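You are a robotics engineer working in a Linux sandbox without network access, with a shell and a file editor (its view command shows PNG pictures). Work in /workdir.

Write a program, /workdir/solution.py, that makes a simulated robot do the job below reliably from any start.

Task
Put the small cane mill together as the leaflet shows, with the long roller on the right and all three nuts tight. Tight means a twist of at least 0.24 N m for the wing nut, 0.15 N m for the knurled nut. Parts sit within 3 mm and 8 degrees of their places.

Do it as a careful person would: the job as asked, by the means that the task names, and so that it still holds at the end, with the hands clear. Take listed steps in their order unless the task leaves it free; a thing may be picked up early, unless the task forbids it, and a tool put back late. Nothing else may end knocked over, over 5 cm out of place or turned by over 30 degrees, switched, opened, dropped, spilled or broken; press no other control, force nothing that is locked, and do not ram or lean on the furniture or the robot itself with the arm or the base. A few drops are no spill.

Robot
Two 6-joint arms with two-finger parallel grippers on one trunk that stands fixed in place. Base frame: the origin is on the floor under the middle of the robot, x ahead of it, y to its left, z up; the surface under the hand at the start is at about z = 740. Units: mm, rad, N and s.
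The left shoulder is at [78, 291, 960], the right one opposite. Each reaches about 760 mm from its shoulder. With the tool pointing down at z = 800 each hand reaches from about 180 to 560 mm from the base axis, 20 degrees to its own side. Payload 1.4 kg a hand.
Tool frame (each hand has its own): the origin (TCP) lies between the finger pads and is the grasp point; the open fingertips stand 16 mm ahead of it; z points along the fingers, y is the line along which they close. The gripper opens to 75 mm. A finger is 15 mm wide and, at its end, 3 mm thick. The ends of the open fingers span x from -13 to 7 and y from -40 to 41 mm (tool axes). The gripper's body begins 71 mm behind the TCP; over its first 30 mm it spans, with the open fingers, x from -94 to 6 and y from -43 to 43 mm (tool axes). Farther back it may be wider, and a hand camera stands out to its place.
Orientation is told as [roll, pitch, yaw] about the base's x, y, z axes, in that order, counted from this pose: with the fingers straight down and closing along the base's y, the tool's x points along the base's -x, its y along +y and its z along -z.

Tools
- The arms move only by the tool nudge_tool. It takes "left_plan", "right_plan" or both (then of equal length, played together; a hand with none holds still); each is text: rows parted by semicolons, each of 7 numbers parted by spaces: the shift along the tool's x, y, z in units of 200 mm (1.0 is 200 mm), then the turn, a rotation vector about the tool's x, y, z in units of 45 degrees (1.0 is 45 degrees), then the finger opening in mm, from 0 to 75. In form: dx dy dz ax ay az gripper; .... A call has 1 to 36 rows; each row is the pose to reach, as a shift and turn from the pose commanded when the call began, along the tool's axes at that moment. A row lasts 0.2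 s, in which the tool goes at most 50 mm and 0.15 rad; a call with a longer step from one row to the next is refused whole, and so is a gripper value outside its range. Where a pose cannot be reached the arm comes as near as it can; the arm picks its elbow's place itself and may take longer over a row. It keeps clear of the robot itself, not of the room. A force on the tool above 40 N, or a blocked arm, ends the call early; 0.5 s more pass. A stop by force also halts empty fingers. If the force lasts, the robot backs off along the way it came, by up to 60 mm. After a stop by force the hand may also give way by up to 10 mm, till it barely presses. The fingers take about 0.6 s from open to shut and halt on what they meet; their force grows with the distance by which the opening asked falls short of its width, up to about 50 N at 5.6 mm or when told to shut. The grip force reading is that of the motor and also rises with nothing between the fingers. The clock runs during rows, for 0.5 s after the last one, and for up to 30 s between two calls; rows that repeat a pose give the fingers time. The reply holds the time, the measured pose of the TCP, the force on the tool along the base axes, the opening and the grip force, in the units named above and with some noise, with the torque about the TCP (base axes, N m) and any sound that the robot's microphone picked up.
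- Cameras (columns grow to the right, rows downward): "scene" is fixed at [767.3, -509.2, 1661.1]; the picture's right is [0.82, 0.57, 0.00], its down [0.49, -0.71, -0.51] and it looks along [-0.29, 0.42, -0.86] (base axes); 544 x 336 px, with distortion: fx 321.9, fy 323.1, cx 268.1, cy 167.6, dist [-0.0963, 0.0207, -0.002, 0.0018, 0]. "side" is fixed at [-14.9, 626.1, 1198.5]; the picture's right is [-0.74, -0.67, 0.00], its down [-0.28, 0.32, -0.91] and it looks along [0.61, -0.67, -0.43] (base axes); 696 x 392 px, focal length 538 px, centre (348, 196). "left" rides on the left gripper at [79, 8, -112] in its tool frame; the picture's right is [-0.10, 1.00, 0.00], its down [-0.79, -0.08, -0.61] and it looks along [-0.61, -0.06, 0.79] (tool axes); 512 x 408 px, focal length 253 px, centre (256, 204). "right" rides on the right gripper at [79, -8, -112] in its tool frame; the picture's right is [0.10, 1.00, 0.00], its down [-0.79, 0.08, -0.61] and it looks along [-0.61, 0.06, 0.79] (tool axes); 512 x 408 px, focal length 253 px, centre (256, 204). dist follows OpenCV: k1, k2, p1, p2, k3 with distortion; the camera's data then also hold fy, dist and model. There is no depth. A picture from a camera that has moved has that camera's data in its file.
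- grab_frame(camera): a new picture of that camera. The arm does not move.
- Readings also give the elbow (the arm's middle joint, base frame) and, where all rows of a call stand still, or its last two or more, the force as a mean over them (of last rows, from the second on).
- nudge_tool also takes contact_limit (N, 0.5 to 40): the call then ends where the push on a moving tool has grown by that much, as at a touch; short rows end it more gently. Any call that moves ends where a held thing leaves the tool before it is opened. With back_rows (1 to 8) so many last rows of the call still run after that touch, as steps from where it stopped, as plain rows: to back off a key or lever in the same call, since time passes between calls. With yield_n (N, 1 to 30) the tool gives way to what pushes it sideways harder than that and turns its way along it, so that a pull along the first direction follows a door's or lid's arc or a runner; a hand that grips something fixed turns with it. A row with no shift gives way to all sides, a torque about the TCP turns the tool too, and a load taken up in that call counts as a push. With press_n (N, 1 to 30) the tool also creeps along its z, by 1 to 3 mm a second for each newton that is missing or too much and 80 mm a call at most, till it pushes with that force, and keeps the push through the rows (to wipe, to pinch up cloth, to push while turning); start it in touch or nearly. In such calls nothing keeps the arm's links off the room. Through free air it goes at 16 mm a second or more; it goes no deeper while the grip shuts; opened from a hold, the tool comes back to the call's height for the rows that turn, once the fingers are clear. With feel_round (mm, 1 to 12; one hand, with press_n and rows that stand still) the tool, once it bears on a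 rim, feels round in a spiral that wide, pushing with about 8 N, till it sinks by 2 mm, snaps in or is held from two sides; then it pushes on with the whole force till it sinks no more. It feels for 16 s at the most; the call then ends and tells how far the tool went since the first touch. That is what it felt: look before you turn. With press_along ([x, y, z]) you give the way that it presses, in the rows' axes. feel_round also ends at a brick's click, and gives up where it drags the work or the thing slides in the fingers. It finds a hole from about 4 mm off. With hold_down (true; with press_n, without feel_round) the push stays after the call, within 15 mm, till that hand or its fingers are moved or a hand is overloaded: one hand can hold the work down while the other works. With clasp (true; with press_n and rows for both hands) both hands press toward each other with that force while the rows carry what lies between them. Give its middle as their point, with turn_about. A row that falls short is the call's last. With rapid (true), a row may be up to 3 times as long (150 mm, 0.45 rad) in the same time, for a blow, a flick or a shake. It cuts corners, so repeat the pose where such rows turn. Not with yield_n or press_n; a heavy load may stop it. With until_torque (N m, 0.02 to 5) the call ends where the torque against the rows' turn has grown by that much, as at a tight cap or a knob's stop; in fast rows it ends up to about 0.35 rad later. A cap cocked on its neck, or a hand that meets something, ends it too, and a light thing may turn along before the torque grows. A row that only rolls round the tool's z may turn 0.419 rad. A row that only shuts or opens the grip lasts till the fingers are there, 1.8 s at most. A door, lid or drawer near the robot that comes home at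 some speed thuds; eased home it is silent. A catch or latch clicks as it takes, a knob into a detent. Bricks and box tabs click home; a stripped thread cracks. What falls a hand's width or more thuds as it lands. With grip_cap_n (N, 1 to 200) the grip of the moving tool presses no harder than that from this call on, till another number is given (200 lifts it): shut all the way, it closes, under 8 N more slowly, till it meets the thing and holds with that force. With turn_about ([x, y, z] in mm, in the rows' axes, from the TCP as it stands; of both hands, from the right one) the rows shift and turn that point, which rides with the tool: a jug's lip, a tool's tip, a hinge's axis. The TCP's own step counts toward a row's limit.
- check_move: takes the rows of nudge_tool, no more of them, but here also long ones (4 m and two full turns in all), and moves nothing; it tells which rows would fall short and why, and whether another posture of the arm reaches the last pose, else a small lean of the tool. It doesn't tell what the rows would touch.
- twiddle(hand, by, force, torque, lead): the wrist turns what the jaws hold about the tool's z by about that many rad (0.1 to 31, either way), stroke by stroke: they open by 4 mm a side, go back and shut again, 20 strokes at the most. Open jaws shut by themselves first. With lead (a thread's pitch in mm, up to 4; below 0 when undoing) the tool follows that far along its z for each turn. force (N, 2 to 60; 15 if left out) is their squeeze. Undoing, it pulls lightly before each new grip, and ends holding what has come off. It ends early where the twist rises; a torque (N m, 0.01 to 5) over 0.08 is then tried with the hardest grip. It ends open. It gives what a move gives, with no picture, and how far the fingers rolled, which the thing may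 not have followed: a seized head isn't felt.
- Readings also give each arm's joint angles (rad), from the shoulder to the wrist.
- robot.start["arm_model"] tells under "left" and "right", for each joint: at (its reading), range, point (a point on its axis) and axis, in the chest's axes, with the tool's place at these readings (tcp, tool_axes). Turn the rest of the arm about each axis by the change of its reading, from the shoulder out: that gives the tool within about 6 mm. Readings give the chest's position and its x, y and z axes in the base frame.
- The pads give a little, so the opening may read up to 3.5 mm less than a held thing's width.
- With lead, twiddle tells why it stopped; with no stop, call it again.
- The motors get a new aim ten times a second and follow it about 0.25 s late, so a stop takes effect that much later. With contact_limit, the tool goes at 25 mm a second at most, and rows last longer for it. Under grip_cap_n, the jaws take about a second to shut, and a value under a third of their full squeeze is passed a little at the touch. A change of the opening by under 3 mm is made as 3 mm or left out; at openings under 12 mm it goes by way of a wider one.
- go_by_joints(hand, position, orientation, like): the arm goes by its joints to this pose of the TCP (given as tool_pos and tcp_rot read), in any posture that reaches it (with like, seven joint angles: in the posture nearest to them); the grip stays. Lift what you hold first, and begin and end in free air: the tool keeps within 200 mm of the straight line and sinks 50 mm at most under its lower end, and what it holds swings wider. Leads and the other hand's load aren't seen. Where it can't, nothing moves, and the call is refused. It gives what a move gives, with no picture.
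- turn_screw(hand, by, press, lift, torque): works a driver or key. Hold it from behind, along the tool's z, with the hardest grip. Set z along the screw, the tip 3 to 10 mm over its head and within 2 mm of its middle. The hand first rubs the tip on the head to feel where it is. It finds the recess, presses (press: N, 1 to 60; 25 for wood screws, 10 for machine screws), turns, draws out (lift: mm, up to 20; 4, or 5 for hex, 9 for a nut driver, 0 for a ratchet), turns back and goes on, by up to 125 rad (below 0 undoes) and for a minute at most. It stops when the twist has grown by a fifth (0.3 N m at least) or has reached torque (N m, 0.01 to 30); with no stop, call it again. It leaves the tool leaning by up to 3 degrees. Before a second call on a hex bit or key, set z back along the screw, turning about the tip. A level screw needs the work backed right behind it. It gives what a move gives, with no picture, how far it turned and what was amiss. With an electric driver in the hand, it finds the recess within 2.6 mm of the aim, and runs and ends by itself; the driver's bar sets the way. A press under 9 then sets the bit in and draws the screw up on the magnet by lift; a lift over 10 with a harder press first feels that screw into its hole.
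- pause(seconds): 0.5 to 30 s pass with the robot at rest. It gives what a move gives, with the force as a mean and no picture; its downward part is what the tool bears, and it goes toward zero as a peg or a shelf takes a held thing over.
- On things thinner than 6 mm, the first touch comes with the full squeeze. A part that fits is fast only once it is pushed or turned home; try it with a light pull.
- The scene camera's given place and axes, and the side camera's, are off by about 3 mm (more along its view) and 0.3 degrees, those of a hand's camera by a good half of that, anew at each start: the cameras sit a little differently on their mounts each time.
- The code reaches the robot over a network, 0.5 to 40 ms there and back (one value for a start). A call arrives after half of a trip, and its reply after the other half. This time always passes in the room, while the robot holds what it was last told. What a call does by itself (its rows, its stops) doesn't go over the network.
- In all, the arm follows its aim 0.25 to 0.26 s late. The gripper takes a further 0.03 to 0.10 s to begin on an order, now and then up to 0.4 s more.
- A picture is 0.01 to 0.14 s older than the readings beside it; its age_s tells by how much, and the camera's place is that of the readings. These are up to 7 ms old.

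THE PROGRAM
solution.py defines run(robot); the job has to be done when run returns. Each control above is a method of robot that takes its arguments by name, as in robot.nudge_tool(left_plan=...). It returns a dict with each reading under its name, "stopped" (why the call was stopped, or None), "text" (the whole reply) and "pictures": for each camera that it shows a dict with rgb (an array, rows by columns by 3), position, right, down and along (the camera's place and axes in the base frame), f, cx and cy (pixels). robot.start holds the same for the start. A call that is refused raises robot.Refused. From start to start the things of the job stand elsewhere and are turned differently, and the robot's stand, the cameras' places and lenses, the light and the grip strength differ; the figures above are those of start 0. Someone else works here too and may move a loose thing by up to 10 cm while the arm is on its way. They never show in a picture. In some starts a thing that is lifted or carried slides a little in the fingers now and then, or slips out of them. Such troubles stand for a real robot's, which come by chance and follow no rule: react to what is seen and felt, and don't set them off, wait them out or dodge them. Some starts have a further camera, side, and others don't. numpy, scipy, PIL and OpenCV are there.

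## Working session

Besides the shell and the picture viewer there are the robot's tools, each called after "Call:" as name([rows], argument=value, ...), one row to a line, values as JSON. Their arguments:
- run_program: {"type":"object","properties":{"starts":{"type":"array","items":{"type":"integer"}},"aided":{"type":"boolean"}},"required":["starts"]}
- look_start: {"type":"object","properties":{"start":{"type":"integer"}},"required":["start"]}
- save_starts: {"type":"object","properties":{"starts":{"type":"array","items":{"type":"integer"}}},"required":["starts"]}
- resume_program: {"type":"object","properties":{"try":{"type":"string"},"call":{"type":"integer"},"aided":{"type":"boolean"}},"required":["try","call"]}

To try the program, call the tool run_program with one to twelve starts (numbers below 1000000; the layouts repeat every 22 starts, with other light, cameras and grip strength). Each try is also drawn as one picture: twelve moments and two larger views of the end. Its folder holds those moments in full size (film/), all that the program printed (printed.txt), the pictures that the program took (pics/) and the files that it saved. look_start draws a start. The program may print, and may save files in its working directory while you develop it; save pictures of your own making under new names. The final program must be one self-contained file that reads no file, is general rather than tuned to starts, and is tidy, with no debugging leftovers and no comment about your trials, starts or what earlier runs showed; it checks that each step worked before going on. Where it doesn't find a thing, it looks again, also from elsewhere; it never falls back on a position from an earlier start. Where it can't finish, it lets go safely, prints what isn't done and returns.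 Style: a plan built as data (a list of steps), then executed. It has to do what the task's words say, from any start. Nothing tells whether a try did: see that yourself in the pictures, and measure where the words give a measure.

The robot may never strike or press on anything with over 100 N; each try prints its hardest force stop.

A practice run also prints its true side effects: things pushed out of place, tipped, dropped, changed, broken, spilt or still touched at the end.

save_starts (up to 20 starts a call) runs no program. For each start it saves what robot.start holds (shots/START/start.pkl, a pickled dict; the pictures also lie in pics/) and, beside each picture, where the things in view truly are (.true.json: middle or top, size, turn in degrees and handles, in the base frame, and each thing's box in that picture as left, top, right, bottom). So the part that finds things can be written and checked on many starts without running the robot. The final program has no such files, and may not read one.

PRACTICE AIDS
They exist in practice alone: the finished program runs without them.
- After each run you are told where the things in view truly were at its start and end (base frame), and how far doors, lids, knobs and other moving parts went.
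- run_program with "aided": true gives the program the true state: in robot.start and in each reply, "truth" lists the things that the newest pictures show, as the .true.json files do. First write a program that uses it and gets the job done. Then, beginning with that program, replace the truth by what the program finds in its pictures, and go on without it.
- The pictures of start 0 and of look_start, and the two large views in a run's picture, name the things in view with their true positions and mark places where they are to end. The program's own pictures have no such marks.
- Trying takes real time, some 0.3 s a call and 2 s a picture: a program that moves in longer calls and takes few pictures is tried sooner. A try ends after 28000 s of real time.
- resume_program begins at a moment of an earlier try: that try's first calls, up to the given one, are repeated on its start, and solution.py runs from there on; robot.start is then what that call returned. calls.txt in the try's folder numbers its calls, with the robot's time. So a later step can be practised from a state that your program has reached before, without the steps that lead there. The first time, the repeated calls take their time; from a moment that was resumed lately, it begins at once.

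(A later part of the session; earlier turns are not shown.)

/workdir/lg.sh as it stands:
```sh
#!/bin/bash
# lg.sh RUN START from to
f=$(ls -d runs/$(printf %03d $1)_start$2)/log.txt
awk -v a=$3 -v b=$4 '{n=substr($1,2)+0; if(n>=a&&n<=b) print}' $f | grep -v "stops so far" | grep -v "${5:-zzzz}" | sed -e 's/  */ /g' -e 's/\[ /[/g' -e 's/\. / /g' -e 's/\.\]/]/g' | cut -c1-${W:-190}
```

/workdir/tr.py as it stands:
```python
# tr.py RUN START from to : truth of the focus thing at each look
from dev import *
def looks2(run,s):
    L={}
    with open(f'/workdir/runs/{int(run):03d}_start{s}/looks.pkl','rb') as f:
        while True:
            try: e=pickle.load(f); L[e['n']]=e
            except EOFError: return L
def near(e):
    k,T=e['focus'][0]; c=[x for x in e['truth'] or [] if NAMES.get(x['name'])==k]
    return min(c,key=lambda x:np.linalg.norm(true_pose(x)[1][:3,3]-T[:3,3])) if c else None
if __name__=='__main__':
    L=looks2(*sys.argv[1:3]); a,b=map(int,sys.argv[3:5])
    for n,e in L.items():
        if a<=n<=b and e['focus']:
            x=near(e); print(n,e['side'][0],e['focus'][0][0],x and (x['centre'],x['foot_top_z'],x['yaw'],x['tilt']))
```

```bash
cd /workdir && ./lg.sh 53 14 1 22 | grep "found\|shoot" | cut -c1-150 | head -24; ./lg.sh 53 14 247 403 | grep "look\|found\|TROUB" | cut -c1-140 | awk 'NR<5 || (NR>24 && NR<52)'
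```

```text
#5 7s shoot right fing 0.91 fing 0.76
#8 10s shoot right fing 0.97 fing 0.77 mill 0.54
#11 13s shoot right fing 0.97 fing 0.87 mill 0.59
#16 21s shoot left fing 0.49 fing 0.92 mill 0.63
#19 24s shoot left fing 0.92 fing 0.98 mill 0.58
#22 27s shoot left fing 0.95 fing 0.97 mill 0.61
#22 27s found strainer [536 261 740] -1 off 2
#22 27s found bush [481 120 740] -0 off 3
#22 27s found bush [515 186 740] 0 off 2
#22 27s found short roller [622 211 748] 21 off 4
#22 27s found long roller [633 140 748] 13 off 4
#22 27s found plate [391 144 740] 118 off 4
#22 27s found wing nut [363 -142 740] 3 off 5
#22 27s found wing nut [341 -264 740] 1 off 8
#22 27s found gear [615 -236 740] 86 off 7
#22 27s found gear [633 -347 740] 89 off 7
#22 27s found crank [534 -227 740] -82 off 7
#22 27s found knurled nut [476 -373 740] 1 off 7
#247 369s look r long roller OK 0.50/256 mill 0.39 [-1 -24.1 47.2] lean 0.8 yaw -43 | err [-3.4 -3.2 0.7] tilt 0 yaw -135.0
#252 380s look l plate uns OK 0.29/260 mill 0.50 [-152.7 210.1 -1.7] lean 0.9 yaw 119 | err [-8 10.8 -13 ] tilt 0 yaw -61.0
#255 382s look l plate OK 0.28/260 mill 0.41 [-153.1 209.7 -1.8] lean 0.8 yaw 119 | err [-8.4 10.4 -13 ] tilt 0 yaw -61.0
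#258 387s look l plate OK 0.26/260 mill 0.51 [-153.3 209.8 -1.7] lean 0.7 yaw 119 | err [-8.6 10.5 -13 ] tilt 0 yaw -61.0
#310 479s look l plate OK 0.31/260 mill 0.55 [-150.9 197.8 0 ] lean 0.9 yaw 118 | err [-6.4 -1.7 -11.2] tilt 0 yaw -61.0
#312 482s look l plate OK 0.32/260 mill 0.50 [-150.8 197.7 0.1] lean 0.9 yaw 118 | err [-6.3 -1.7 -11.2] tilt 0 yaw -61.0
#314 486s look l plate OK 0.31/260 mill 0.46 [-150.9 197.7 0 ] lean 0.9 yaw 118 | err [-6.3 -1.8 -11.3] tilt 0 yaw -61.0
#316 487s look l plate OK 0.23/260 mill 0.58 [-151 198.1 0.3] lean 0.7 yaw 118 | err [-3.4 0.6 -11 ] tilt 0 yaw -61.0
#318 490s look l plate uns OK 0.70/260 mill 0.39 [-152.7 200.5 47.8] lean 0.2 yaw 118 | err [-4 3 2.6] tilt 0 yaw -61.0
#321 495s look l plate uns OK 0.86/259 mill 0.45 [-141.3 167.7 22.7] lean 0.0 yaw 62 | err [-2.8 -5.8 1.4] tilt 1 yaw -119.0
#326 506s look l plate uns OK 0.81/260 mill 0.50 [-141.6 173.3 1.2] lean 1.2 yaw 59 | err [-3.1 -5.2 -1.2] tilt 1 yaw -121.0
#331 521s look r plate OK 0.66/260 mill 0.64 [-141.8 176.2 2.8] lean 2.3 yaw 59 | err [-3.3 -3.4 3.3] tilt 3 yaw -121.0
#334 526s look r plate OK 0.69/260 mill 0.68 [-141.9 176.6 3 ] lean 2.2 yaw 59 | err [-2.4 -2.9 3.5] tilt 3 yaw -121.0
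#336 529s look r plate OK 0.72/260 mill 0.67 [-142.8 177.3 3.4] lean 2.5 yaw 59 | err [-2.2 -2.3 2.9] tilt 2 yaw -121.0
#338 532s look r plate OK 0.71/260 mill 0.68 [-143.9 177.3 3.5] lean 2.3 yaw 59 | err [-4.3 -3.2 4 ] tilt 3 yaw -121.0
#340 534s look r plate OK 0.66/260 mill 0.71 [-142.9 177.8 4.3] lean 1.4 yaw 59 | err [-4.3 -2.7 1.8] tilt 1 yaw -121.0
#343 539s look r plate uns OK 0.68/260 mill 0.67 [-148 174.1 42 ] lean 2.2 yaw 59 | err [-6.3 -3.3 5.5] tilt 2 yaw -121.0
#347 544s TROUBLE the right arm was stopped: stopped in row 5 (right hand): the held thing left the tool; the commanded pose is now the meas
#353 557s found plate [386 125 752] 55 off 22 WRONG
#358 568s look r plate uns OK 0.69/233 mill 0.61 [-152.8 171.6 9.1] lean 1.3 yaw 55 | err [-8.9 -5.6 5.7] tilt 0 yaw -125.0
#361 571s look r plate OK 0.63/260 mill 0.60 [-151.4 172.8 7.2] lean 0.5 yaw 56 | err [-7.6 -4.3 4 ] tilt 0 yaw -125.0
#364 575s look r plate OK 0.68/258 mill 0.63 [-151.1 173.5 6.3] lean 0.5 yaw 56 | err [-8 -3.9 3 ] tilt 0 yaw -125.0
#366 579s look r plate OK 0.74/259 mill 0.62 [-151 173.6 6.1] lean 0.5 yaw 56 | err [-7.9 -3.8 2.8] tilt 0 yaw -125.0
#368 580s look r plate OK 0.70/249 mill 0.64 [-149.4 176.1 5.8] lean 0.6 yaw 54 | err [-7.3 -4.3 2.6] tilt 0 yaw -125.0
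#370 583s look r plate uns OK 0.75/247 mill 0.68 [-152.1 174.7 37.2] lean 0.8 yaw 54 | err [-7.9 -3.7 4 ] tilt 1 yaw -125.0
#373 590s look r plate uns OK 0.66/250 mill 0.00 [-4.9 0.2 197.7] lean 1.6 yaw 89 | err [-2.1 -3.8 4.3] tilt 2 yaw -90.0
#377 599s look r plate OK 0.72/247 mill 0.46 [2.8 0.8 182.4] lean 0.5 yaw 90 | err [-2.4 -4.2 1.9] tilt 0 yaw -89.0
#378 599s look l plate OK 0.73/260 mill 0.56 [2.5 2.8 181.6] lean 0.5 yaw 90 | err [-2.6 -2.3 1.2] tilt 0 yaw -89.0
#382 608s look r plate OK 0.67/247 mill 0.53 [1 -0.3 176.6] lean 0.2 yaw 90 | err [-3.2 -2.4 1.1] tilt 0 yaw -89.0
#383 608s look l plate OK 0.72/260 mill 0.54 [1.1 -0.8 176.6] lean 0.2 yaw 90 | err [-3.1 -2.9 1.1] tilt 0 yaw -89.0
#385 611s look r plate OK 0.72/247 mill 0.45 [1 -0.2 177.6] lean 0.3 yaw 90 | err [-3.2 -2.4 1.1] tilt 0 yaw -89.0
```

```bash
cd /workdir && python3 ov.py 53 14 16 252 258 346 -b 0 -s 1.3 -c 2
```

```text
(no output)
```

View /workdir/v/a.png

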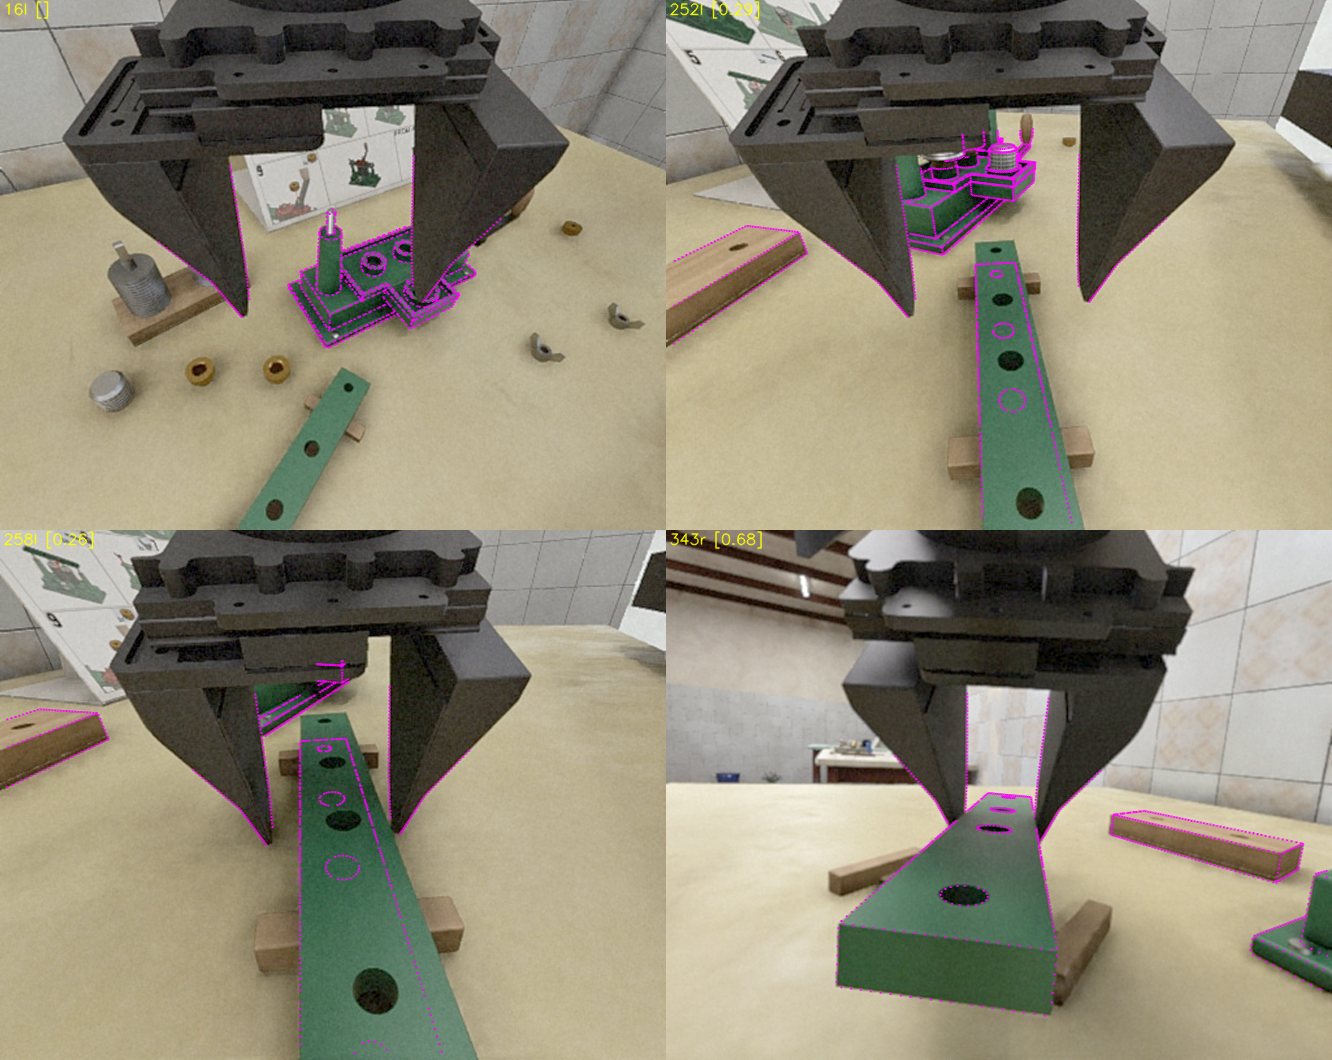

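```bash
cd /workdir
cat src/20_shapes.py
```

```text
# ------------------------------------------------------------------------------------ shapes

class Shape:
    """A rigid body as a union of convex solids, with the edges that show on it."""

    def __init__(self, spacing=1.0):
        self.spacing = spacing
        self.solids, self.colours, self.creases, self.flanks = [], [], [], []
        self.colour, self.telltale = None, (np.inf, -np.inf)

    def paint(self, colour):
        self.colour = colour
        return self

    def told_by(self, radius, height):
        """Its edges within this radius and above this height tell it from a thing that looks alike."""
        self.telltale = radius, height
        return self

    def solid(self, points):
        self.solids.append(np.asarray(points, float))
        self.colours.append(self.colour)
        return self

    def steps(self, length):
        count = max(1, round(length / self.spacing))
        return (np.arange(count) + 0.5) / count

    def crease(self, points, tangents, face_a, face_b):
        self.creases.append(np.stack(np.broadcast_arrays(points, tangents, face_a, face_b), 1))

    def line(self, a, b, face_a, face_b):
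        a, b = np.array(a, float), np.array(b, float)
        self.crease(a + self.steps(np.linalg.norm(b - a))[:, None] * (b - a), unit(b - a), face_a, face_b)

    def circle(self, radius, centre, slope, facing):
        angle = 2 * np.pi * self.steps(2 * np.pi * radius)
        out = np.c_[np.cos(angle), np.sin(angle), 0 * angle]
        side = facing * UP if slope is None else unit(out + slope * UP)
        self.crease(centre + radius * out, np.cross(UP, out), side, facing * UP)

    def prism(self, outline, z0, z1, frame=np.eye(4)):
        """The outline is convex and runs anticlockwise."""
        low, high = (apply(frame, [(x, y, z) for x, y in outline]) for z in (z0, z1))
        top = frame[:3, 2]
        side = unit(np.cross(low - np.roll(low, 1, 0), top))
        for i in range(len(outline)):
            self.line(high[i - 1], high[i], side[i], top)
            self.line(low[i - 1], low[i], side[i], -top)
            self.line(low[i - 1], high[i - 1], side[i - 1], side[i])
        return self.solid(np.r_[low, high])

    def box(self, xs, ys, z0, z1):
        (x0, x1), (y0, y1) = sorted(xs), sorted(ys)
        return self.prism([(x0, y0), (x1, y0), (x1, y1), (x0, y1)], z0, z1)

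    def lathe(self, profile, at=(0, 0)):
        """A convex turned body; the profile lists (height, radius) from the bottom up."""
        ring = [(np.cos(a), np.sin(a)) for a in np.arange(20) * np.pi / 10]
        slopes = []
        for (z0, r0), (z1, r1) in zip(profile, profile[1:]):
            t = self.steps(z1 - z0)
            slopes.append((r0 - r1) / (z1 - z0))
            self.flanks.append(np.stack(np.broadcast_arrays(*at, z0 + t * (z1 - z0), r0 + t * (r1 - r0), slopes[-1]), 1))
        for end, facing in ((0, -1), (-1, 1)):
            self.circle(profile[end][1], np.r_[at, profile[end][0]], slopes[end], facing)
        return self.solid([(at[0] + r * c, at[1] + r * s, z) for z, r in profile for c, s in ring])

    def rod(self, radius, z0, z1, at=(0, 0)):
        return self.lathe([(z0, radius), (z1, radius)], at)

    def hole(self, radius, z, at=(0, 0)):
        self.circle(radius, np.r_[at, z], None, 1)
        return self

    def rounded(self):
        """The last edge is a blunt one, which shows only as an outline."""
        self.creases[-1][:, 2:] *= -1
        return self

    def square_hole(self, half, z):
        corners = [(half, half, z), (-half, half, z), (-half, -half, z), (half, -half, z)]
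        for i in range(4):
            self.line(corners[i - 1], corners[i], UP, UP)
        return self

    def finish(self):
        """Works out the solids' planes and skin, and drops the edges that are buried or flush."""
        hulls = [ConvexHull(points) for points in self.solids]
        planes = [np.unique(hull.equations.round(4), axis=0) for hull in hulls]
        self.planes = np.vstack(planes).astype(np.float32)
        self.first = np.cumsum([0] + [len(p) for p in planes[:-1]])
        corners = np.vstack(self.solids)
        self.low, self.high = corners.min(0), corners.max(0)
        self.centre = (self.low + self.high) / 2
        self.radius = np.linalg.norm(corners - self.centre, axis=1).max()
        self.girth = np.linalg.norm(corners[:, :2], axis=1).max()
        skin = np.vstack([cover(hull.points[face]) for hull in hulls for face in hull.simplices])
        self.skin = thinned(skin, 2 + self.spacing)
        self.skin = self.skin[self.depth(self.skin) > -0.5]
        self.flanks = np.vstack([np.zeros((0, 5)), *self.flanks])
        self.creases = np.vstack([np.zeros((0, 4, 3)), *self.creases])
        points, tangents, face_a, face_b = self.creases.transpose(1, 0, 2)
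        across = unit(np.cross(tangents, face_a))
        filled = sum(self.depth(points + 0.6 * (np.cos(a) * face_a + np.sin(a) * across)) < 0
                     for a in (np.arange(12) + 0.5) * np.pi / 6)
        drawn = (face_a * face_b).sum(1) > 0.999
        self.creases = self.creases[drawn | ((filled != 6) & (filled < 11))]
        return self

    def probes(self):
        """Points spread through the body, by colour."""
        probes = {}
        for solid, colour in zip(self.solids, self.colours):
            hull = ConvexHull(solid.mean(0) + 0.75 * (solid - solid.mean(0)))
            probes.setdefault(colour, []).extend(np.vstack([cover(hull.points[face]) for face in hull.simplices]))
        return {colour: thinned(np.array(points), 2 + np.sqrt(len(self.skin)) / 4) for colour, points in probes.items()}

    def depth(self, points):
        """About the distance of each point from the body; negative inside it."""
        return np.maximum.reduceat(points @ self.planes[:, :3].T + self.planes[:, 3], self.first, axis=1).min(1)

    def gap(self, points, reach):
        """The least distance of the points from the body, as far as it is under the reach."""
        near = points[((points > self.low - reach) & (points < self.high + reach)).all(1)]
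        return self.depth(near.astype(np.float32)).min(initial=reach)

    def hides(self, points, eye, grow=-0.25):
        """Which of the points this body, grown by so much, hides from the eye."""
        hidden = np.zeros(len(points), bool)
        rays, centre = unit(points - eye), self.centre - eye
        near = np.flatnonzero(centre @ centre - (rays @ centre) ** 2 < (self.radius + 2 * abs(grow)) ** 2)
        if len(near):
            start = (self.planes[:, :3] @ eye + self.planes[:, 3] - grow).astype(np.float32)
            rate = (points[near] - eye).astype(np.float32) @ self.planes[:, :3].T
            cross = -start / np.where(rate == 0, 1e-9, rate)
            enter = np.maximum.reduceat(np.where(rate < 0, cross, 0), self.first, axis=1)
            leave = np.minimum.reduceat(np.where(rate >= 0, cross, 1), self.first, axis=1)
            hidden[near] = (enter < leave).any(1)
        return hidden

    def edges(self, eye):
        """Points and tangents of the creases and outlines that face the eye."""
        points, tangents, face_a, face_b = self.creases.transpose(1, 0, 2)
        sight = unit(eye - points)
        facing = np.maximum((sight * face_a).sum(1), (sight * face_b).sum(1)) > 0.04
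        found = [(points[facing], tangents[facing])]
        x, y, z, radius, slope = self.flanks.T
        grazing = (radius - slope * (eye[2] - z)) / np.hypot(eye[0] - x, eye[1] - y)
        shows = abs(grazing) < 0.95
        for side in (1, -1):
            angle = np.arctan2(eye[1] - y, eye[0] - x) + side * np.arccos(np.clip(grazing, -1, 1))
            out = np.c_[np.cos(angle), np.sin(angle), 0 * angle]
            found.append(((np.c_[x, y, z] + radius[:, None] * out)[shows], unit(UP - slope[:, None] * out)[shows]))
        return tuple(np.vstack(each) for each in zip(*found))


def cover(triangle, spacing=2.5):
    """Points all over a triangle."""
    a, b, c = min((np.roll(triangle, k, 0) for k in range(3)), key=lambda t: np.linalg.norm(t[1] - t[2]))
    along = np.linspace(0, 1, int(np.linalg.norm(b - a) / spacing) + 2)[:, None, None]
    across = np.linspace(0, 1, int(np.linalg.norm(c - b) / spacing) + 2)[:, None]
    return (a + along * (b - a + across * (c - b))).reshape(-1, 3)


def thinned(points, spacing):
    return points[np.unique(np.round(points / spacing) @ [1, 1e3, 1e6], return_index=True)[1]]


def both(half):
    return -half, half


def mill_shape():
    """The bolted base: x points away from its spout and the origin lies on the table."""
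    s = Shape(2.5).paint('green')
    s.box(both(49.1), both(114.4), 0, 8.1).box(both(35.3), both(103.1), 8.1, 39.5)
    s.box((32.4, 35.9), both(63.8), 39.5, 47).box((-83.3, -35.3), both(31.3), 24.8, 39.6)
    s.box((-83.8, -80.2), both(31.8), 39.6, 47.2).rod(18.5, 39.6, 48.2, (-59.1, 0)).hole(15.05, 48.2, (-59.1, 0))
    for k in both(1):
        s.box(both(35.9), (60.3 * k, 63.8 * k), 39.5, 47).box((-35.9, -32.4), (28.2 * k, 63.8 * k), 39.5, 47)
        s.box((-83.8, -35.9), (28.2 * k, 31.8 * k), 39.6, 47.2)
        s.rod(13.9, 39.5, 51.3, (0, 24 * k)).hole(9.35, 51.3, (0, 24 * k))
        s.lathe([(39.5, 14), (118.2, 10.8)], (0, 85.1 * k))
    for k in both(1):
        s.paint('steel').rod(3.9, 118.2, 142.7, (0, 85.1 * k))
    return s


def roller_shape(square_top):
    s = Shape(1.5).paint('steel').rod(5.5, 0, 14).rod(21.8, 14, 69.3).rounded().rod(5.5, 69.3, 83.4)
    return s.box(both(4.1), both(4.1), 83.4, square_top)


def plate_shape():
    s = Shape(1.5).paint('green').box(both(100), both(16), 0, 10)
    for k in both(1):
        s.hole(6.3, 10, (24 * k, 0)).hole(4.45, 10, (85.1 * k, 0))
    return s


def gear_shape():
    s = Shape().paint('red').rod(19.65, 0, 8.2).box(both(8.5), both(8.5), 8.2, 18.1).square_hole(4.8, 18.1)
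    for k in range(12):
        s.prism([(18.65, -3.2), (27.1, -0.8), (27.1, 0.8), (18.65, 3.2)], 0, 8.2, flat_pose(yaw=k * np.pi / 6))
    return s


def crank_shape():
    s = Shape(1.5).paint('black').box(both(10), both(10), 0, 13.2).square_hole(5.4, 13.2)
    s.box((10, 111.2), both(5.5), 0, 9.3)
    return s.paint('wood').lathe([(9.3, 6.6), (22, 11.2), (47, 11.2), (59, 8)], (102.1, 0))


def wing_nut_shape():
    s = Shape().paint('steel').lathe([(0, 9.0), (10.6, 7.6)]).hole(4, 10.6)
    for yaw in (0, np.pi):
        s.prism([(7, 0.9), (14.1, 8), (18.15, 13.8), (18, 20.5), (11.9, 20.6), (7, 10.6)], -1.8, 1.8,
                pose(R=rot_z(yaw) @ rot([QUARTER, 0, 0])))
    return s


def rest_shape():
    s = Shape(2).paint('wood')
    for k in both(1):
        s.box((54.4 * k, 65.9 * k), both(29.6), 0, 12)
    return s


# Sections through a finger of the shut gripper, from the tip back: z, near x, far x, inner y, outer y.
FINGER = [(15.8, 5.7, -2.8, 0.05, 2.45), (3.8, 5.9, -14.7, 0.05, 4.6), (-12.7, 6.1, -29.3, 0.85, 7.5),
          (-36.3, 6.4, -51.3, 2.5, 17.1), (-50, 6.6, -91, 3.4, 22.7), (-66, 6.6, -91, 3.4, 25)]


def finger_shape(side):
    """The finger on this side of the tool's y; its edges are the outline that the hand camera sees."""
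    s = Shape(1.5)
    rings = np.array([[(far, side * inner, z), (near, side * outer, z), (near, side * inner, z), (far, side * outer, z)]
                      for z, near, far, inner, outer in FINGER])
    for a, b in zip(rings, rings[1:]):
        s.solid(np.r_[a, b])
    for a, b in zip(rings, rings[1:4]):
        for corner in (0, 1):
            s.line(a[corner], b[corner], (1, 0, 0), (1, 0, 0))
    return s.solid(list(itertools.product((-92, 7), (-22 * side, 25 * side), (-72, -62))))


def palm_shape():
    """The gripper's body and the wrist motor behind it."""
    s = Shape(4)
    for xs, ys, zs in (((-94, 7), 43, (-95, -71)), ((-74, -12), 30, (-140, -95)), ((-135, -14), 31, (-200, -136))):
        s.solid(list(itertools.product(xs, both(ys), zs)))
    return s


def camera_shape():
    """The hand camera and its stalk, in the tool's axes."""
    housing = list(itertools.product(both(12), both(22), both(12)))
    s = Shape(3).solid(apply(pose((92, 0, -128), rot([0, -38 * DEG, 0])), housing))
    return s.solid(list(itertools.product((-14, 82), both(14), (-136, -120))))


SHAPES = {
    'mill': mill_shape(),
    'strainer': Shape().paint('steel').rod(14.5, 0, 27).lathe([(27, 14.5), (30, 11.5)]),
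    'bush': Shape().paint('brass').rod(8.45, 0, 10.7).rod(12.9, 10.7, 20).hole(7.3, 20).told_by(9, 19),
    'short roller': roller_shape(102).told_by(9, 95),
    'long roller': roller_shape(113.8).rod(2.75, 113.8, 127).told_by(9, 104),
    'plate': plate_shape(),
    'wing nut': wing_nut_shape(),
    'gear': gear_shape(),
    'crank': crank_shape(),
    'knurled nut': Shape().paint('brass').rod(12.7, 0.7, 14).hole(3, 14).told_by(9, 13),
    'block': Shape(3).paint('wood').box(both(70), both(30), 0, 22),
    'rest': rest_shape(),
    'finger -': finger_shape(-1),
    'finger +': finger_shape(1),
    'palm': palm_shape(),
    'camera': camera_shape(),
}
for shape in SHAPES.values():
    shape.finish()
```

```bash
cd /workdir && cat src/30_sight.py src/40_belief.py; python3 tr.py 53 17 597 783 | cut -c1-100 | awk '{k=$4$5$6$7$8$9$10; if(k!=p) print; p=k}' | head -40
```

```text
# ------------------------------------------------------------------------------------- sight

def bench(spacing):
    """A grid of points on the part of the table that the arms can reach."""
    points = np.stack(np.meshgrid(np.arange(260, 760, spacing), np.arange(-620, 620, spacing), TABLE), -1).reshape(-1, 3)
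    return points[np.hypot(points[:, 0] - 60, abs(points[:, 1]) - 300) < 740]


class Picture:
    """One picture of a hand camera, with the measurements that model fitting needs."""

    BINS = 8

    def __init__(self, data, camera):
        self.camera, self.rgb = camera, data['rgb']
        self.focal, self.middle = data['f'], np.array([data['cx'], data['cy']]) - 0.5
        self.size = np.array(self.rgb.shape[1::-1])
        self.tones = cv2.GaussianBlur((255 * (self.rgb / 255) ** 0.6).astype(np.float32), (0, 0), 0.6)
        gx, gy = (cv2.Sobel(self.tones, -1, *order, scale=1 / 8) for order in ((1, 0), (0, 1)))
        xx, xy, yy = ((a * b).sum(2) for a, b in ((gx, gx), (gx, gy), (gy, gy)))
        power = xx + yy + 1e-3
        self.faint = max(4.0, 2.5 * float(np.sqrt(np.median(power))))
        strength = 255 * power / (power + self.faint ** 2)
        self.slopes = [np.uint8(((xx * c * c + 2 * xy * c * s + yy * s * s) / power) ** 4 * strength)
                       for a in np.arange(self.BINS) * np.pi / self.BINS for c, s in [np.float32([np.cos(a), np.sin(a)])]]
        self.tensor = cv2.GaussianBlur(np.dstack([xx, 2 * xy, yy]), (0, 0), 1.0)
        self.spreads, self.hands = {}, []
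        self.fix()

    def fix(self):
        """Takes over where the camera is now believed to be."""
        self.pose = self.camera.pose
        self.eye = self.pose[:3, 3]

    def carry(self, change):
        """Goes along with a change in where the whole scene is believed to be."""
        self.pose, self.hands = change @ self.pose, [(shape, change @ T) for shape, T in self.hands]
        self.eye = self.pose[:3, 3]
        return self

    def project(self, points):
        seen = (points - self.eye) @ self.pose[:3, :3]
        return self.focal * seen[..., :2] / np.maximum(seen[..., 2:], 1) + self.middle, seen

    def holds(self, pixels, seen, border=3):
        return (seen[..., 2] > 20) & (pixels > border).all(-1) & (pixels < self.size - 1 - border).all(-1)

    def flow(self, points):
        """The points' pixels, and how these move as the points do."""
        pixels, seen = self.project(points)
        across, along = self.pose[:3, :2].T, self.pose[:3, 2]
        return pixels, (self.focal * across - (pixels - self.middle)[:, :, None] * along) / seen[:, 2, None, None]

    def outline(self, shape, T):
        """The pixels that a shape covers."""
        mask = np.zeros(self.rgb.shape[:2], np.uint8)
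        for solid in shape.solids:
            pixels, seen = self.project(apply(T, solid))
            if seen[:, 2].min() > 5:
                cv2.fillConvexPoly(mask, cv2.convexHull((pixels * 16).astype(np.int32)), 1, shift=4)
        return mask

    def colours(self, hidden):
        """Maps of how much each pixel speaks for each colour, from -5 to 5, judged against the table's own."""
        logs = np.log(cv2.GaussianBlur(self.rgb.astype(np.float32), (0, 0), 0.7) + 6)
        tints = logs[..., [0, 2, 1]] - logs[..., 1:2] * np.float32([1, 1, 0])
        spots, seen = self.project(bench(20))
        column, row = spots[self.holds(spots, seen)].astype(int).T
        red, blue, light = np.moveaxis(tints - np.median(tints[row, column][~hidden[row, column]], 0), 2, 0)
        grey = (red > -0.2) & (red < 0.08 - 0.2 * blue) & (blue > -0.3)
        brass = (blue < -0.25) & (red > 0.05) & (red < 0.1 - 0.33 * blue)
        classes = {'green': red < -0.25, 'red': (red > 0.45) & (blue > -0.4), 'brass': brass,
                   'wood': (red > 0.08) & (red < 0.4) & ~brass, 'black': (abs(red) < 0.2) & (light < -1.05),
                   'steel': grey & (light > -1.7) & (light < np.where(blue > 0.12, 0.05, -0.4))}
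        against = np.where(light > -1.2, -5, -1)
        return {name: np.int8(np.where(match, 5, against) * ~hidden) for name, match in classes.items()}

    def sample(self, chart, spots, offsets):
        """The chart's values at each spot plus each offset; zero outside the picture."""
        lens = np.array([[self.focal, 0, self.middle[0]], [0, self.focal, self.middle[1]], [0, 0, 1]]) @ self.pose[:3, :3].T
        x, y, z = np.float32(lens @ (spots - self.eye).T)[:, None] + np.float32(lens @ offsets.T)[:, :, None]
        z = np.maximum(z, 1)
        return cv2.remap(chart, x / z, y / z, cv2.INTER_NEAREST) / np.float32(5)

    def agreement(self, pixels, normals, slack):
        """How much the pixels look like edges with their normals, give or take so many pixels."""
        if slack not in self.spreads:
            disc = cv2.getStructuringElement(cv2.MORPH_ELLIPSE, (2 * slack - 1,) * 2)
            self.spreads[slack] = np.stack([cv2.GaussianBlur(cv2.dilate(s, disc), (0, 0), 0.5 * slack) for s in self.slopes])
        bins = np.round(np.arctan2(normals[:, 1], normals[:, 0]) * self.BINS / np.pi).astype(int) % self.BINS
        spots = np.clip(pixels + 0.5, 0, self.size - 1).astype(np.int32)
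        return self.spreads[slack][bins, spots[..., 1], spots[..., 0]].mean(-1) / 255

    def nearest_edges(self, pixels, normals, reach):
        """The offset along each normal to the likeliest edge, and how clear that edge is."""
        offsets = np.arange(-reach - 1, reach + 1.01, 0.5)
        line = 0
        for step in (-1, 0, 1):
            spots = (pixels + step * normals[:, ::-1] * [1, -1])[:, None] + offsets[:, None] * normals[:, None]
            line = line + cv2.remap(self.tones, spots.astype(np.float32), None, cv2.INTER_CUBIC,
                                    borderMode=cv2.BORDER_REPLICATE) / 3
        slope, offsets = np.linalg.norm(line[:, 2:] - line[:, :-2], axis=2), offsets[2:-2]
        trio = slope[:, :-2], slope[:, 1:-1], slope[:, 2:]
        score = ((trio[1] > trio[0]) & (trio[1] >= trio[2])) * np.sqrt(trio[1]) * np.exp(-(offsets / reach) ** 2)
        rows, best = np.arange(len(pixels)), score.argmax(1)
        a, b, c = (part[rows, best] for part in trio)
        peak = score[rows, best] > 0
        found = offsets[best] + peak * 0.25 * (c - a) / np.maximum(2 * b - a - c, 1e-6)
        tensor = cv2.remap(self.tensor, np.float32(pixels + found[:, None] * normals)[None], None, cv2.INTER_LINEAR)[0]
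        straight = (tensor * normals[:, [0, 0, 1]] * normals[:, [0, 1, 1]]).sum(1) / (tensor[:, 0] + tensor[:, 2] + 1e-3)
        return found, peak * np.minimum(straight / 0.9, 1) ** 3 * b ** 4 / (b ** 4 + self.faint ** 4)


Fit = namedtuple('Fit', 'pose spread share telltale count')


class Fitter:
    """Fits the edges of one shape to one picture; screens are the (shape, pose) that may hide it."""

    MOST = 260
    SIZE_ERROR = 0.4

    def __init__(self, picture, shape, screens):
        self.picture, self.shape, self.screens = picture, shape, screens
        self.random = np.random.default_rng(0)

    def unhidden(self, T, points):
        """The indices of those of the shape's points that nothing hides."""
        keep = np.flatnonzero(~self.shape.hides(points, apply(inverse(T), self.picture.eye)))
        for shape, S in self.screens:
            back = inverse(S)
            keep = keep[~shape.hides(apply(back @ T, points[keep]), apply(back, self.picture.eye), 0.8)]
        return keep

    def greenness(self, T):
        """How much of the shape's place in the picture has the mill's colour."""
        skin = self.shape.skin
        pixels, seen = self.picture.project(apply(T, skin[self.unhidden(T, skin)]))
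        column, row = pixels[self.picture.holds(pixels, seen)].astype(int).T
        red, green, _ = self.picture.rgb[row, column].T
        return (red + 4.0 < 0.75 * green).sum() / max(1, len(red))

    def visible(self, T):
        """The edge points in plain view at this pose, about evenly spread over the picture."""
        picture, eye = self.picture, apply(inverse(T), self.picture.eye)
        points, tangents = self.shape.edges(eye)
        pixels, seen = picture.project(apply(T, points))
        stride = self.shape.spacing * picture.focal / np.maximum(seen[:, 2], 1)
        stride *= np.linalg.norm(np.cross(tangents, unit(points - eye)), axis=1)
        weight = np.cumsum(np.minimum(stride / 1.5, 1) * picture.holds(pixels, seen))
        keep = np.flatnonzero(np.diff(np.floor(weight * min(1, 3 * self.MOST / weight.max(initial=1))), prepend=0))
        keep = keep[self.unhidden(T, points[keep])]
        keep = keep[np.linspace(0, len(keep) - 1, min(len(keep), self.MOST)).astype(int)]
        return points[keep], tangents[keep]

    def linearise(self, T, points, tangents):
        """Pixels, edge normals, and how the pixels move with a small change of the pose."""
        pixels, flow = self.picture.flow(apply(T, points))
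        flow = flow @ T[:3, :3]
        normals = unit(np.einsum('nij,nj->ni', flow, tangents))[:, ::-1] * [1, -1]
        return pixels, normals, np.concatenate([flow, np.cross(points[:, None], flow)], 2)

    def fit(self, guess, spread, widest=np.inf):
        """The likeliest pose near the guess, whose error has this covariance; None if too little shows.

        The search keeps within about the widest number of pixels.
        """
        root, z = np.linalg.cholesky(spread), np.zeros(6)

        def at(z):
            change = root @ z
            return guess @ pose(change[:3], rot(change[3:]))

        edges = self.visible(guess)
        for slack, sweep in ((4, widest), (2, 5), (1, 2)):
            if len(edges[0]) < 25:
                return None
            pixels, normals, motion = self.linearise(at(z), *(part[::2] for part in edges))
            motion = motion @ root
            power, ways = np.linalg.eigh(np.einsum('nij,nik->jk', motion, motion) / len(motion))
            if power[-1] > (0.5 * slack) ** 2:
                draws = self.random.normal(size=(int(min(4000, 300 + 400 * power[-1] / slack ** 2)), 6))
                draws[0] = 0
                draws = draws / np.sqrt(1 / 1.4 ** 2 + np.maximum(power, 0) / sweep ** 2) @ ways.T
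                moved = pixels + (draws @ motion.reshape(-1, 6).T).reshape(len(draws), -1, 2)
                score = self.picture.agreement(moved, normals, slack) - 0.003 * ((z + draws) ** 2).sum(1)
                z = z + draws[score.argmax()]
                edges = self.visible(at(z))
        if len(edges[0]) < 25:
            return None
        for reach in (3, 2, 2):
            pixels, normals, motion = self.linearise(at(z), *edges)
            offsets, clear = self.picture.nearest_edges(pixels, normals, reach)
            rows = np.einsum('ni,nij->nj', normals, motion)
            swell = ((edges[0] - self.shape.centre) * rows[:, :3]).sum(1) * self.SIZE_ERROR / self.shape.radius
            rows, step = np.c_[rows @ root, swell], np.zeros(7)
            for scale in (reach / 2, reach / 3, reach / 4, reach / 4):
                weights = clear / (1 + ((offsets - rows @ step) / scale) ** 2) * 4 / (1 + len(rows) / 80)
                information = np.eye(7) + rows.T @ (rows * weights[:, None])
                step = np.linalg.solve(information, rows.T @ (weights * offsets) - np.r_[z, 0])
            z = z + step[:6]
        matches = clear * np.exp(-((offsets - rows @ step) / 0.8) ** 2)
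        telling = (np.hypot(*edges[0].T[:2]) < self.shape.telltale[0]) & (edges[0][:, 2] > self.shape.telltale[1])
        return Fit(at(z), root @ np.linalg.inv(information)[:6, :6] @ root.T, matches.mean() - 0.002 * z @ z,
                   (matches[telling].sum() + 1) / (telling.sum() + 3), len(rows))


# ------------------------------------------------------------------------------------ belief

class Belief:
    """A Kalman filter over the errors of all frames."""

    SIZE = 200

    def __init__(self):
        self.spread = np.zeros((self.SIZE, self.SIZE))
        self.frames, self.used = [], 0

    def enrol(self, frame, sigmas):
        slot = slice(self.used, self.used + len(sigmas))
        self.used = slot.stop
        self.frames.append(frame)
        self.forget(slot, sigmas)
        return slot

    def forget(self, slot, sigmas):
        self.spread[slot], self.spread[:, slot] = 0, 0
        self.loosen(slot, sigmas)

    def loosen(self, slot, sigmas):
        """Adds errors of these sizes or, given a matrix, along its columns."""
        root = np.diag(sigmas) if np.ndim(sigmas) == 1 else sigmas
        self.spread[slot, slot] += root @ root.T

    def transform(self, slot, rows):
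        """The errors in this slot become these combinations of all errors."""
        self.spread[slot] = rows @ self.spread
        self.spread[:, slot] = self.spread @ rows.T

    def relation(self, frame, other):
        """How the errors move one frame against another (or the room), in the first one's axes."""
        return adjoint(inverse(frame.pose)) @ (frame.jacobian() - (other.jacobian() if other else 0))

    def observe(self, frame, other, relative, before, after):
        """Takes in a frame's pose against another, whose covariance a measurement shrank from before to after."""
        gain = np.linalg.solve(before, self.relation(frame, other) @ self.spread).T
        self.spread -= gain @ (before - after) @ gain.T
        self.spread = (self.spread + self.spread.T) / 2
        start = inverse(other.pose) @ frame.pose
        miss = difference(start, relative)
        goal = self.relation(frame, other) @ gain @ miss
        for _ in range(3):
            change = gain @ miss
            for each in self.frames:
                each.correct(change[each.slot])
            miss = goal - difference(start, inverse(other.pose) @ frame.pose)


def difference(A, B):
    """The shift and turn from pose A to pose B, in A's axes."""
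    D = inverse(A) @ B
    return np.r_[D[:3, 3], rotvec(D)]


class Frame:
    """An uncertain pose that rides on a parent frame, or stands in the room."""

    def __init__(self, belief, parent, local, sigmas):
        self.belief, self.parent, self.local = belief, parent, local
        self.slot = belief.enrol(self, sigmas)

    @property
    def pose(self):
        return self.parent.pose @ self.local if self.parent else self.local

    @property
    def position(self):
        return self.pose[:3, 3]

    def jacobian(self):
        J = self.parent.jacobian() if self.parent else np.zeros((6, Belief.SIZE))
        J[:, self.slot] += adjoint(self.pose)
        return J

    def correct(self, change):
        self.local = self.local @ pose(change[:3], rot(change[3:]))

    def put(self, parent, local, sigmas):
        self.parent, self.local = parent, local
        self.belief.forget(self.slot, sigmas)

    def hand_to(self, parent, sigmas):
        """From now on it rides on another parent; the change jolts it by so much."""
        self.belief.transform(self.slot, self.belief.relation(self, parent))
        self.parent, self.local = parent, inverse(parent.pose) @ self.pose if parent else self.pose
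        self.belief.loosen(self.slot, sigmas)


class Thing(Frame):
    """A body with a shape."""

    def __init__(self, belief, kind, parent=None, local=np.eye(4), sigmas=(0,) * 6):
        super().__init__(belief, parent, local, sigmas)
        self.kind, self.shape = kind, SHAPES[kind]


600 r gear ([635.0, -279.0, 749.0], [740.0, 759.0], -118.0, 0)
608 r gear ([636.0, -279.0, 749.0], [740.0, 759.0], -118.0, 0)
618 r gear ([638.0, -277.0, 749.0], [740.0, 759.0], -118.0, 0)
628 r gear ([639.0, -277.0, 750.0], [740.0, 759.0], -117.0, 0)
631 r gear ([635.0, -278.0, 785.0], [775.0, 795.0], -117.0, 1)
634 r gear ([535.0, -32.0, 916.0], [905.0, 926.0], -31.0, 1)
638 r gear ([533.0, -26.0, 902.0], [892.0, 912.0], -30.0, 1)
642 r gear ([536.0, -26.0, 900.0], [890.0, 910.0], -30.0, 1)
649 r gear ([535.0, -26.0, 880.0], [870.0, 889.0], -30.0, 1)
653 r gear ([535.0, -26.0, 880.0], [870.0, 889.0], -30.0, 0)
659 r gear ([668.0, -141.0, 749.0], [740.0, 759.0], -92.0, 0)
667 r gear ([668.0, -141.0, 749.0], [740.0, 759.0], -93.0, 0)
674 r gear ([668.0, -141.0, 749.0], [740.0, 759.0], -92.0, 0)
691 r gear ([668.0, -142.0, 749.0], [740.0, 759.0], -92.0, 0)
699 r gear ([668.0, -142.0, 749.0], [740.0, 759.0], -93.0, 0)
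706 r gear ([667.0, -141.0, 749.0], [740.0, 759.0], -93.0, 0)
721 r gear ([667.0, -141.0, 749.0], [740.0, 759.0], -92.0, 0)
731 r gear ([668.0, -142.0, 750.0], [740.0, 759.0], -92.0, 0)
734 r gear ([665.0, -142.0, 789.0], [779.0, 799.0], -92.0, 1)
737 r gear ([430.0, -237.0, 771.0], [761.0, 781.0], -119.0, 1)
742 r gear ([435.0, -241.0, 749.0], [740.0, 759.0], -121.0, 0)
748 r gear ([435.0, -241.0, 749.0], [740.0, 759.0], -120.0, 0)
754 r gear ([435.0, -241.0, 750.0], [740.0, 759.0], -120.0, 0)
756 r gear ([432.0, -242.0, 783.0], [774.0, 793.0], -120.0, 0)
759 r gear ([533.0, -79.0, 944.0], [934.0, 953.0], -45.0, 0)
763 r gear ([533.0, -74.0, 929.0], [919.0, 939.0], -44.0, 1)
769 r gear ([536.0, -73.0, 926.0], [916.0, 936.0], -44.0, 1)
778 r gear ([535.0, -74.0, 880.0], [870.0, 890.0], -44.0, 1)
782 r gear ([535.0, -74.0, 879.0], [870.0, 889.0], -44.0, 0)
```

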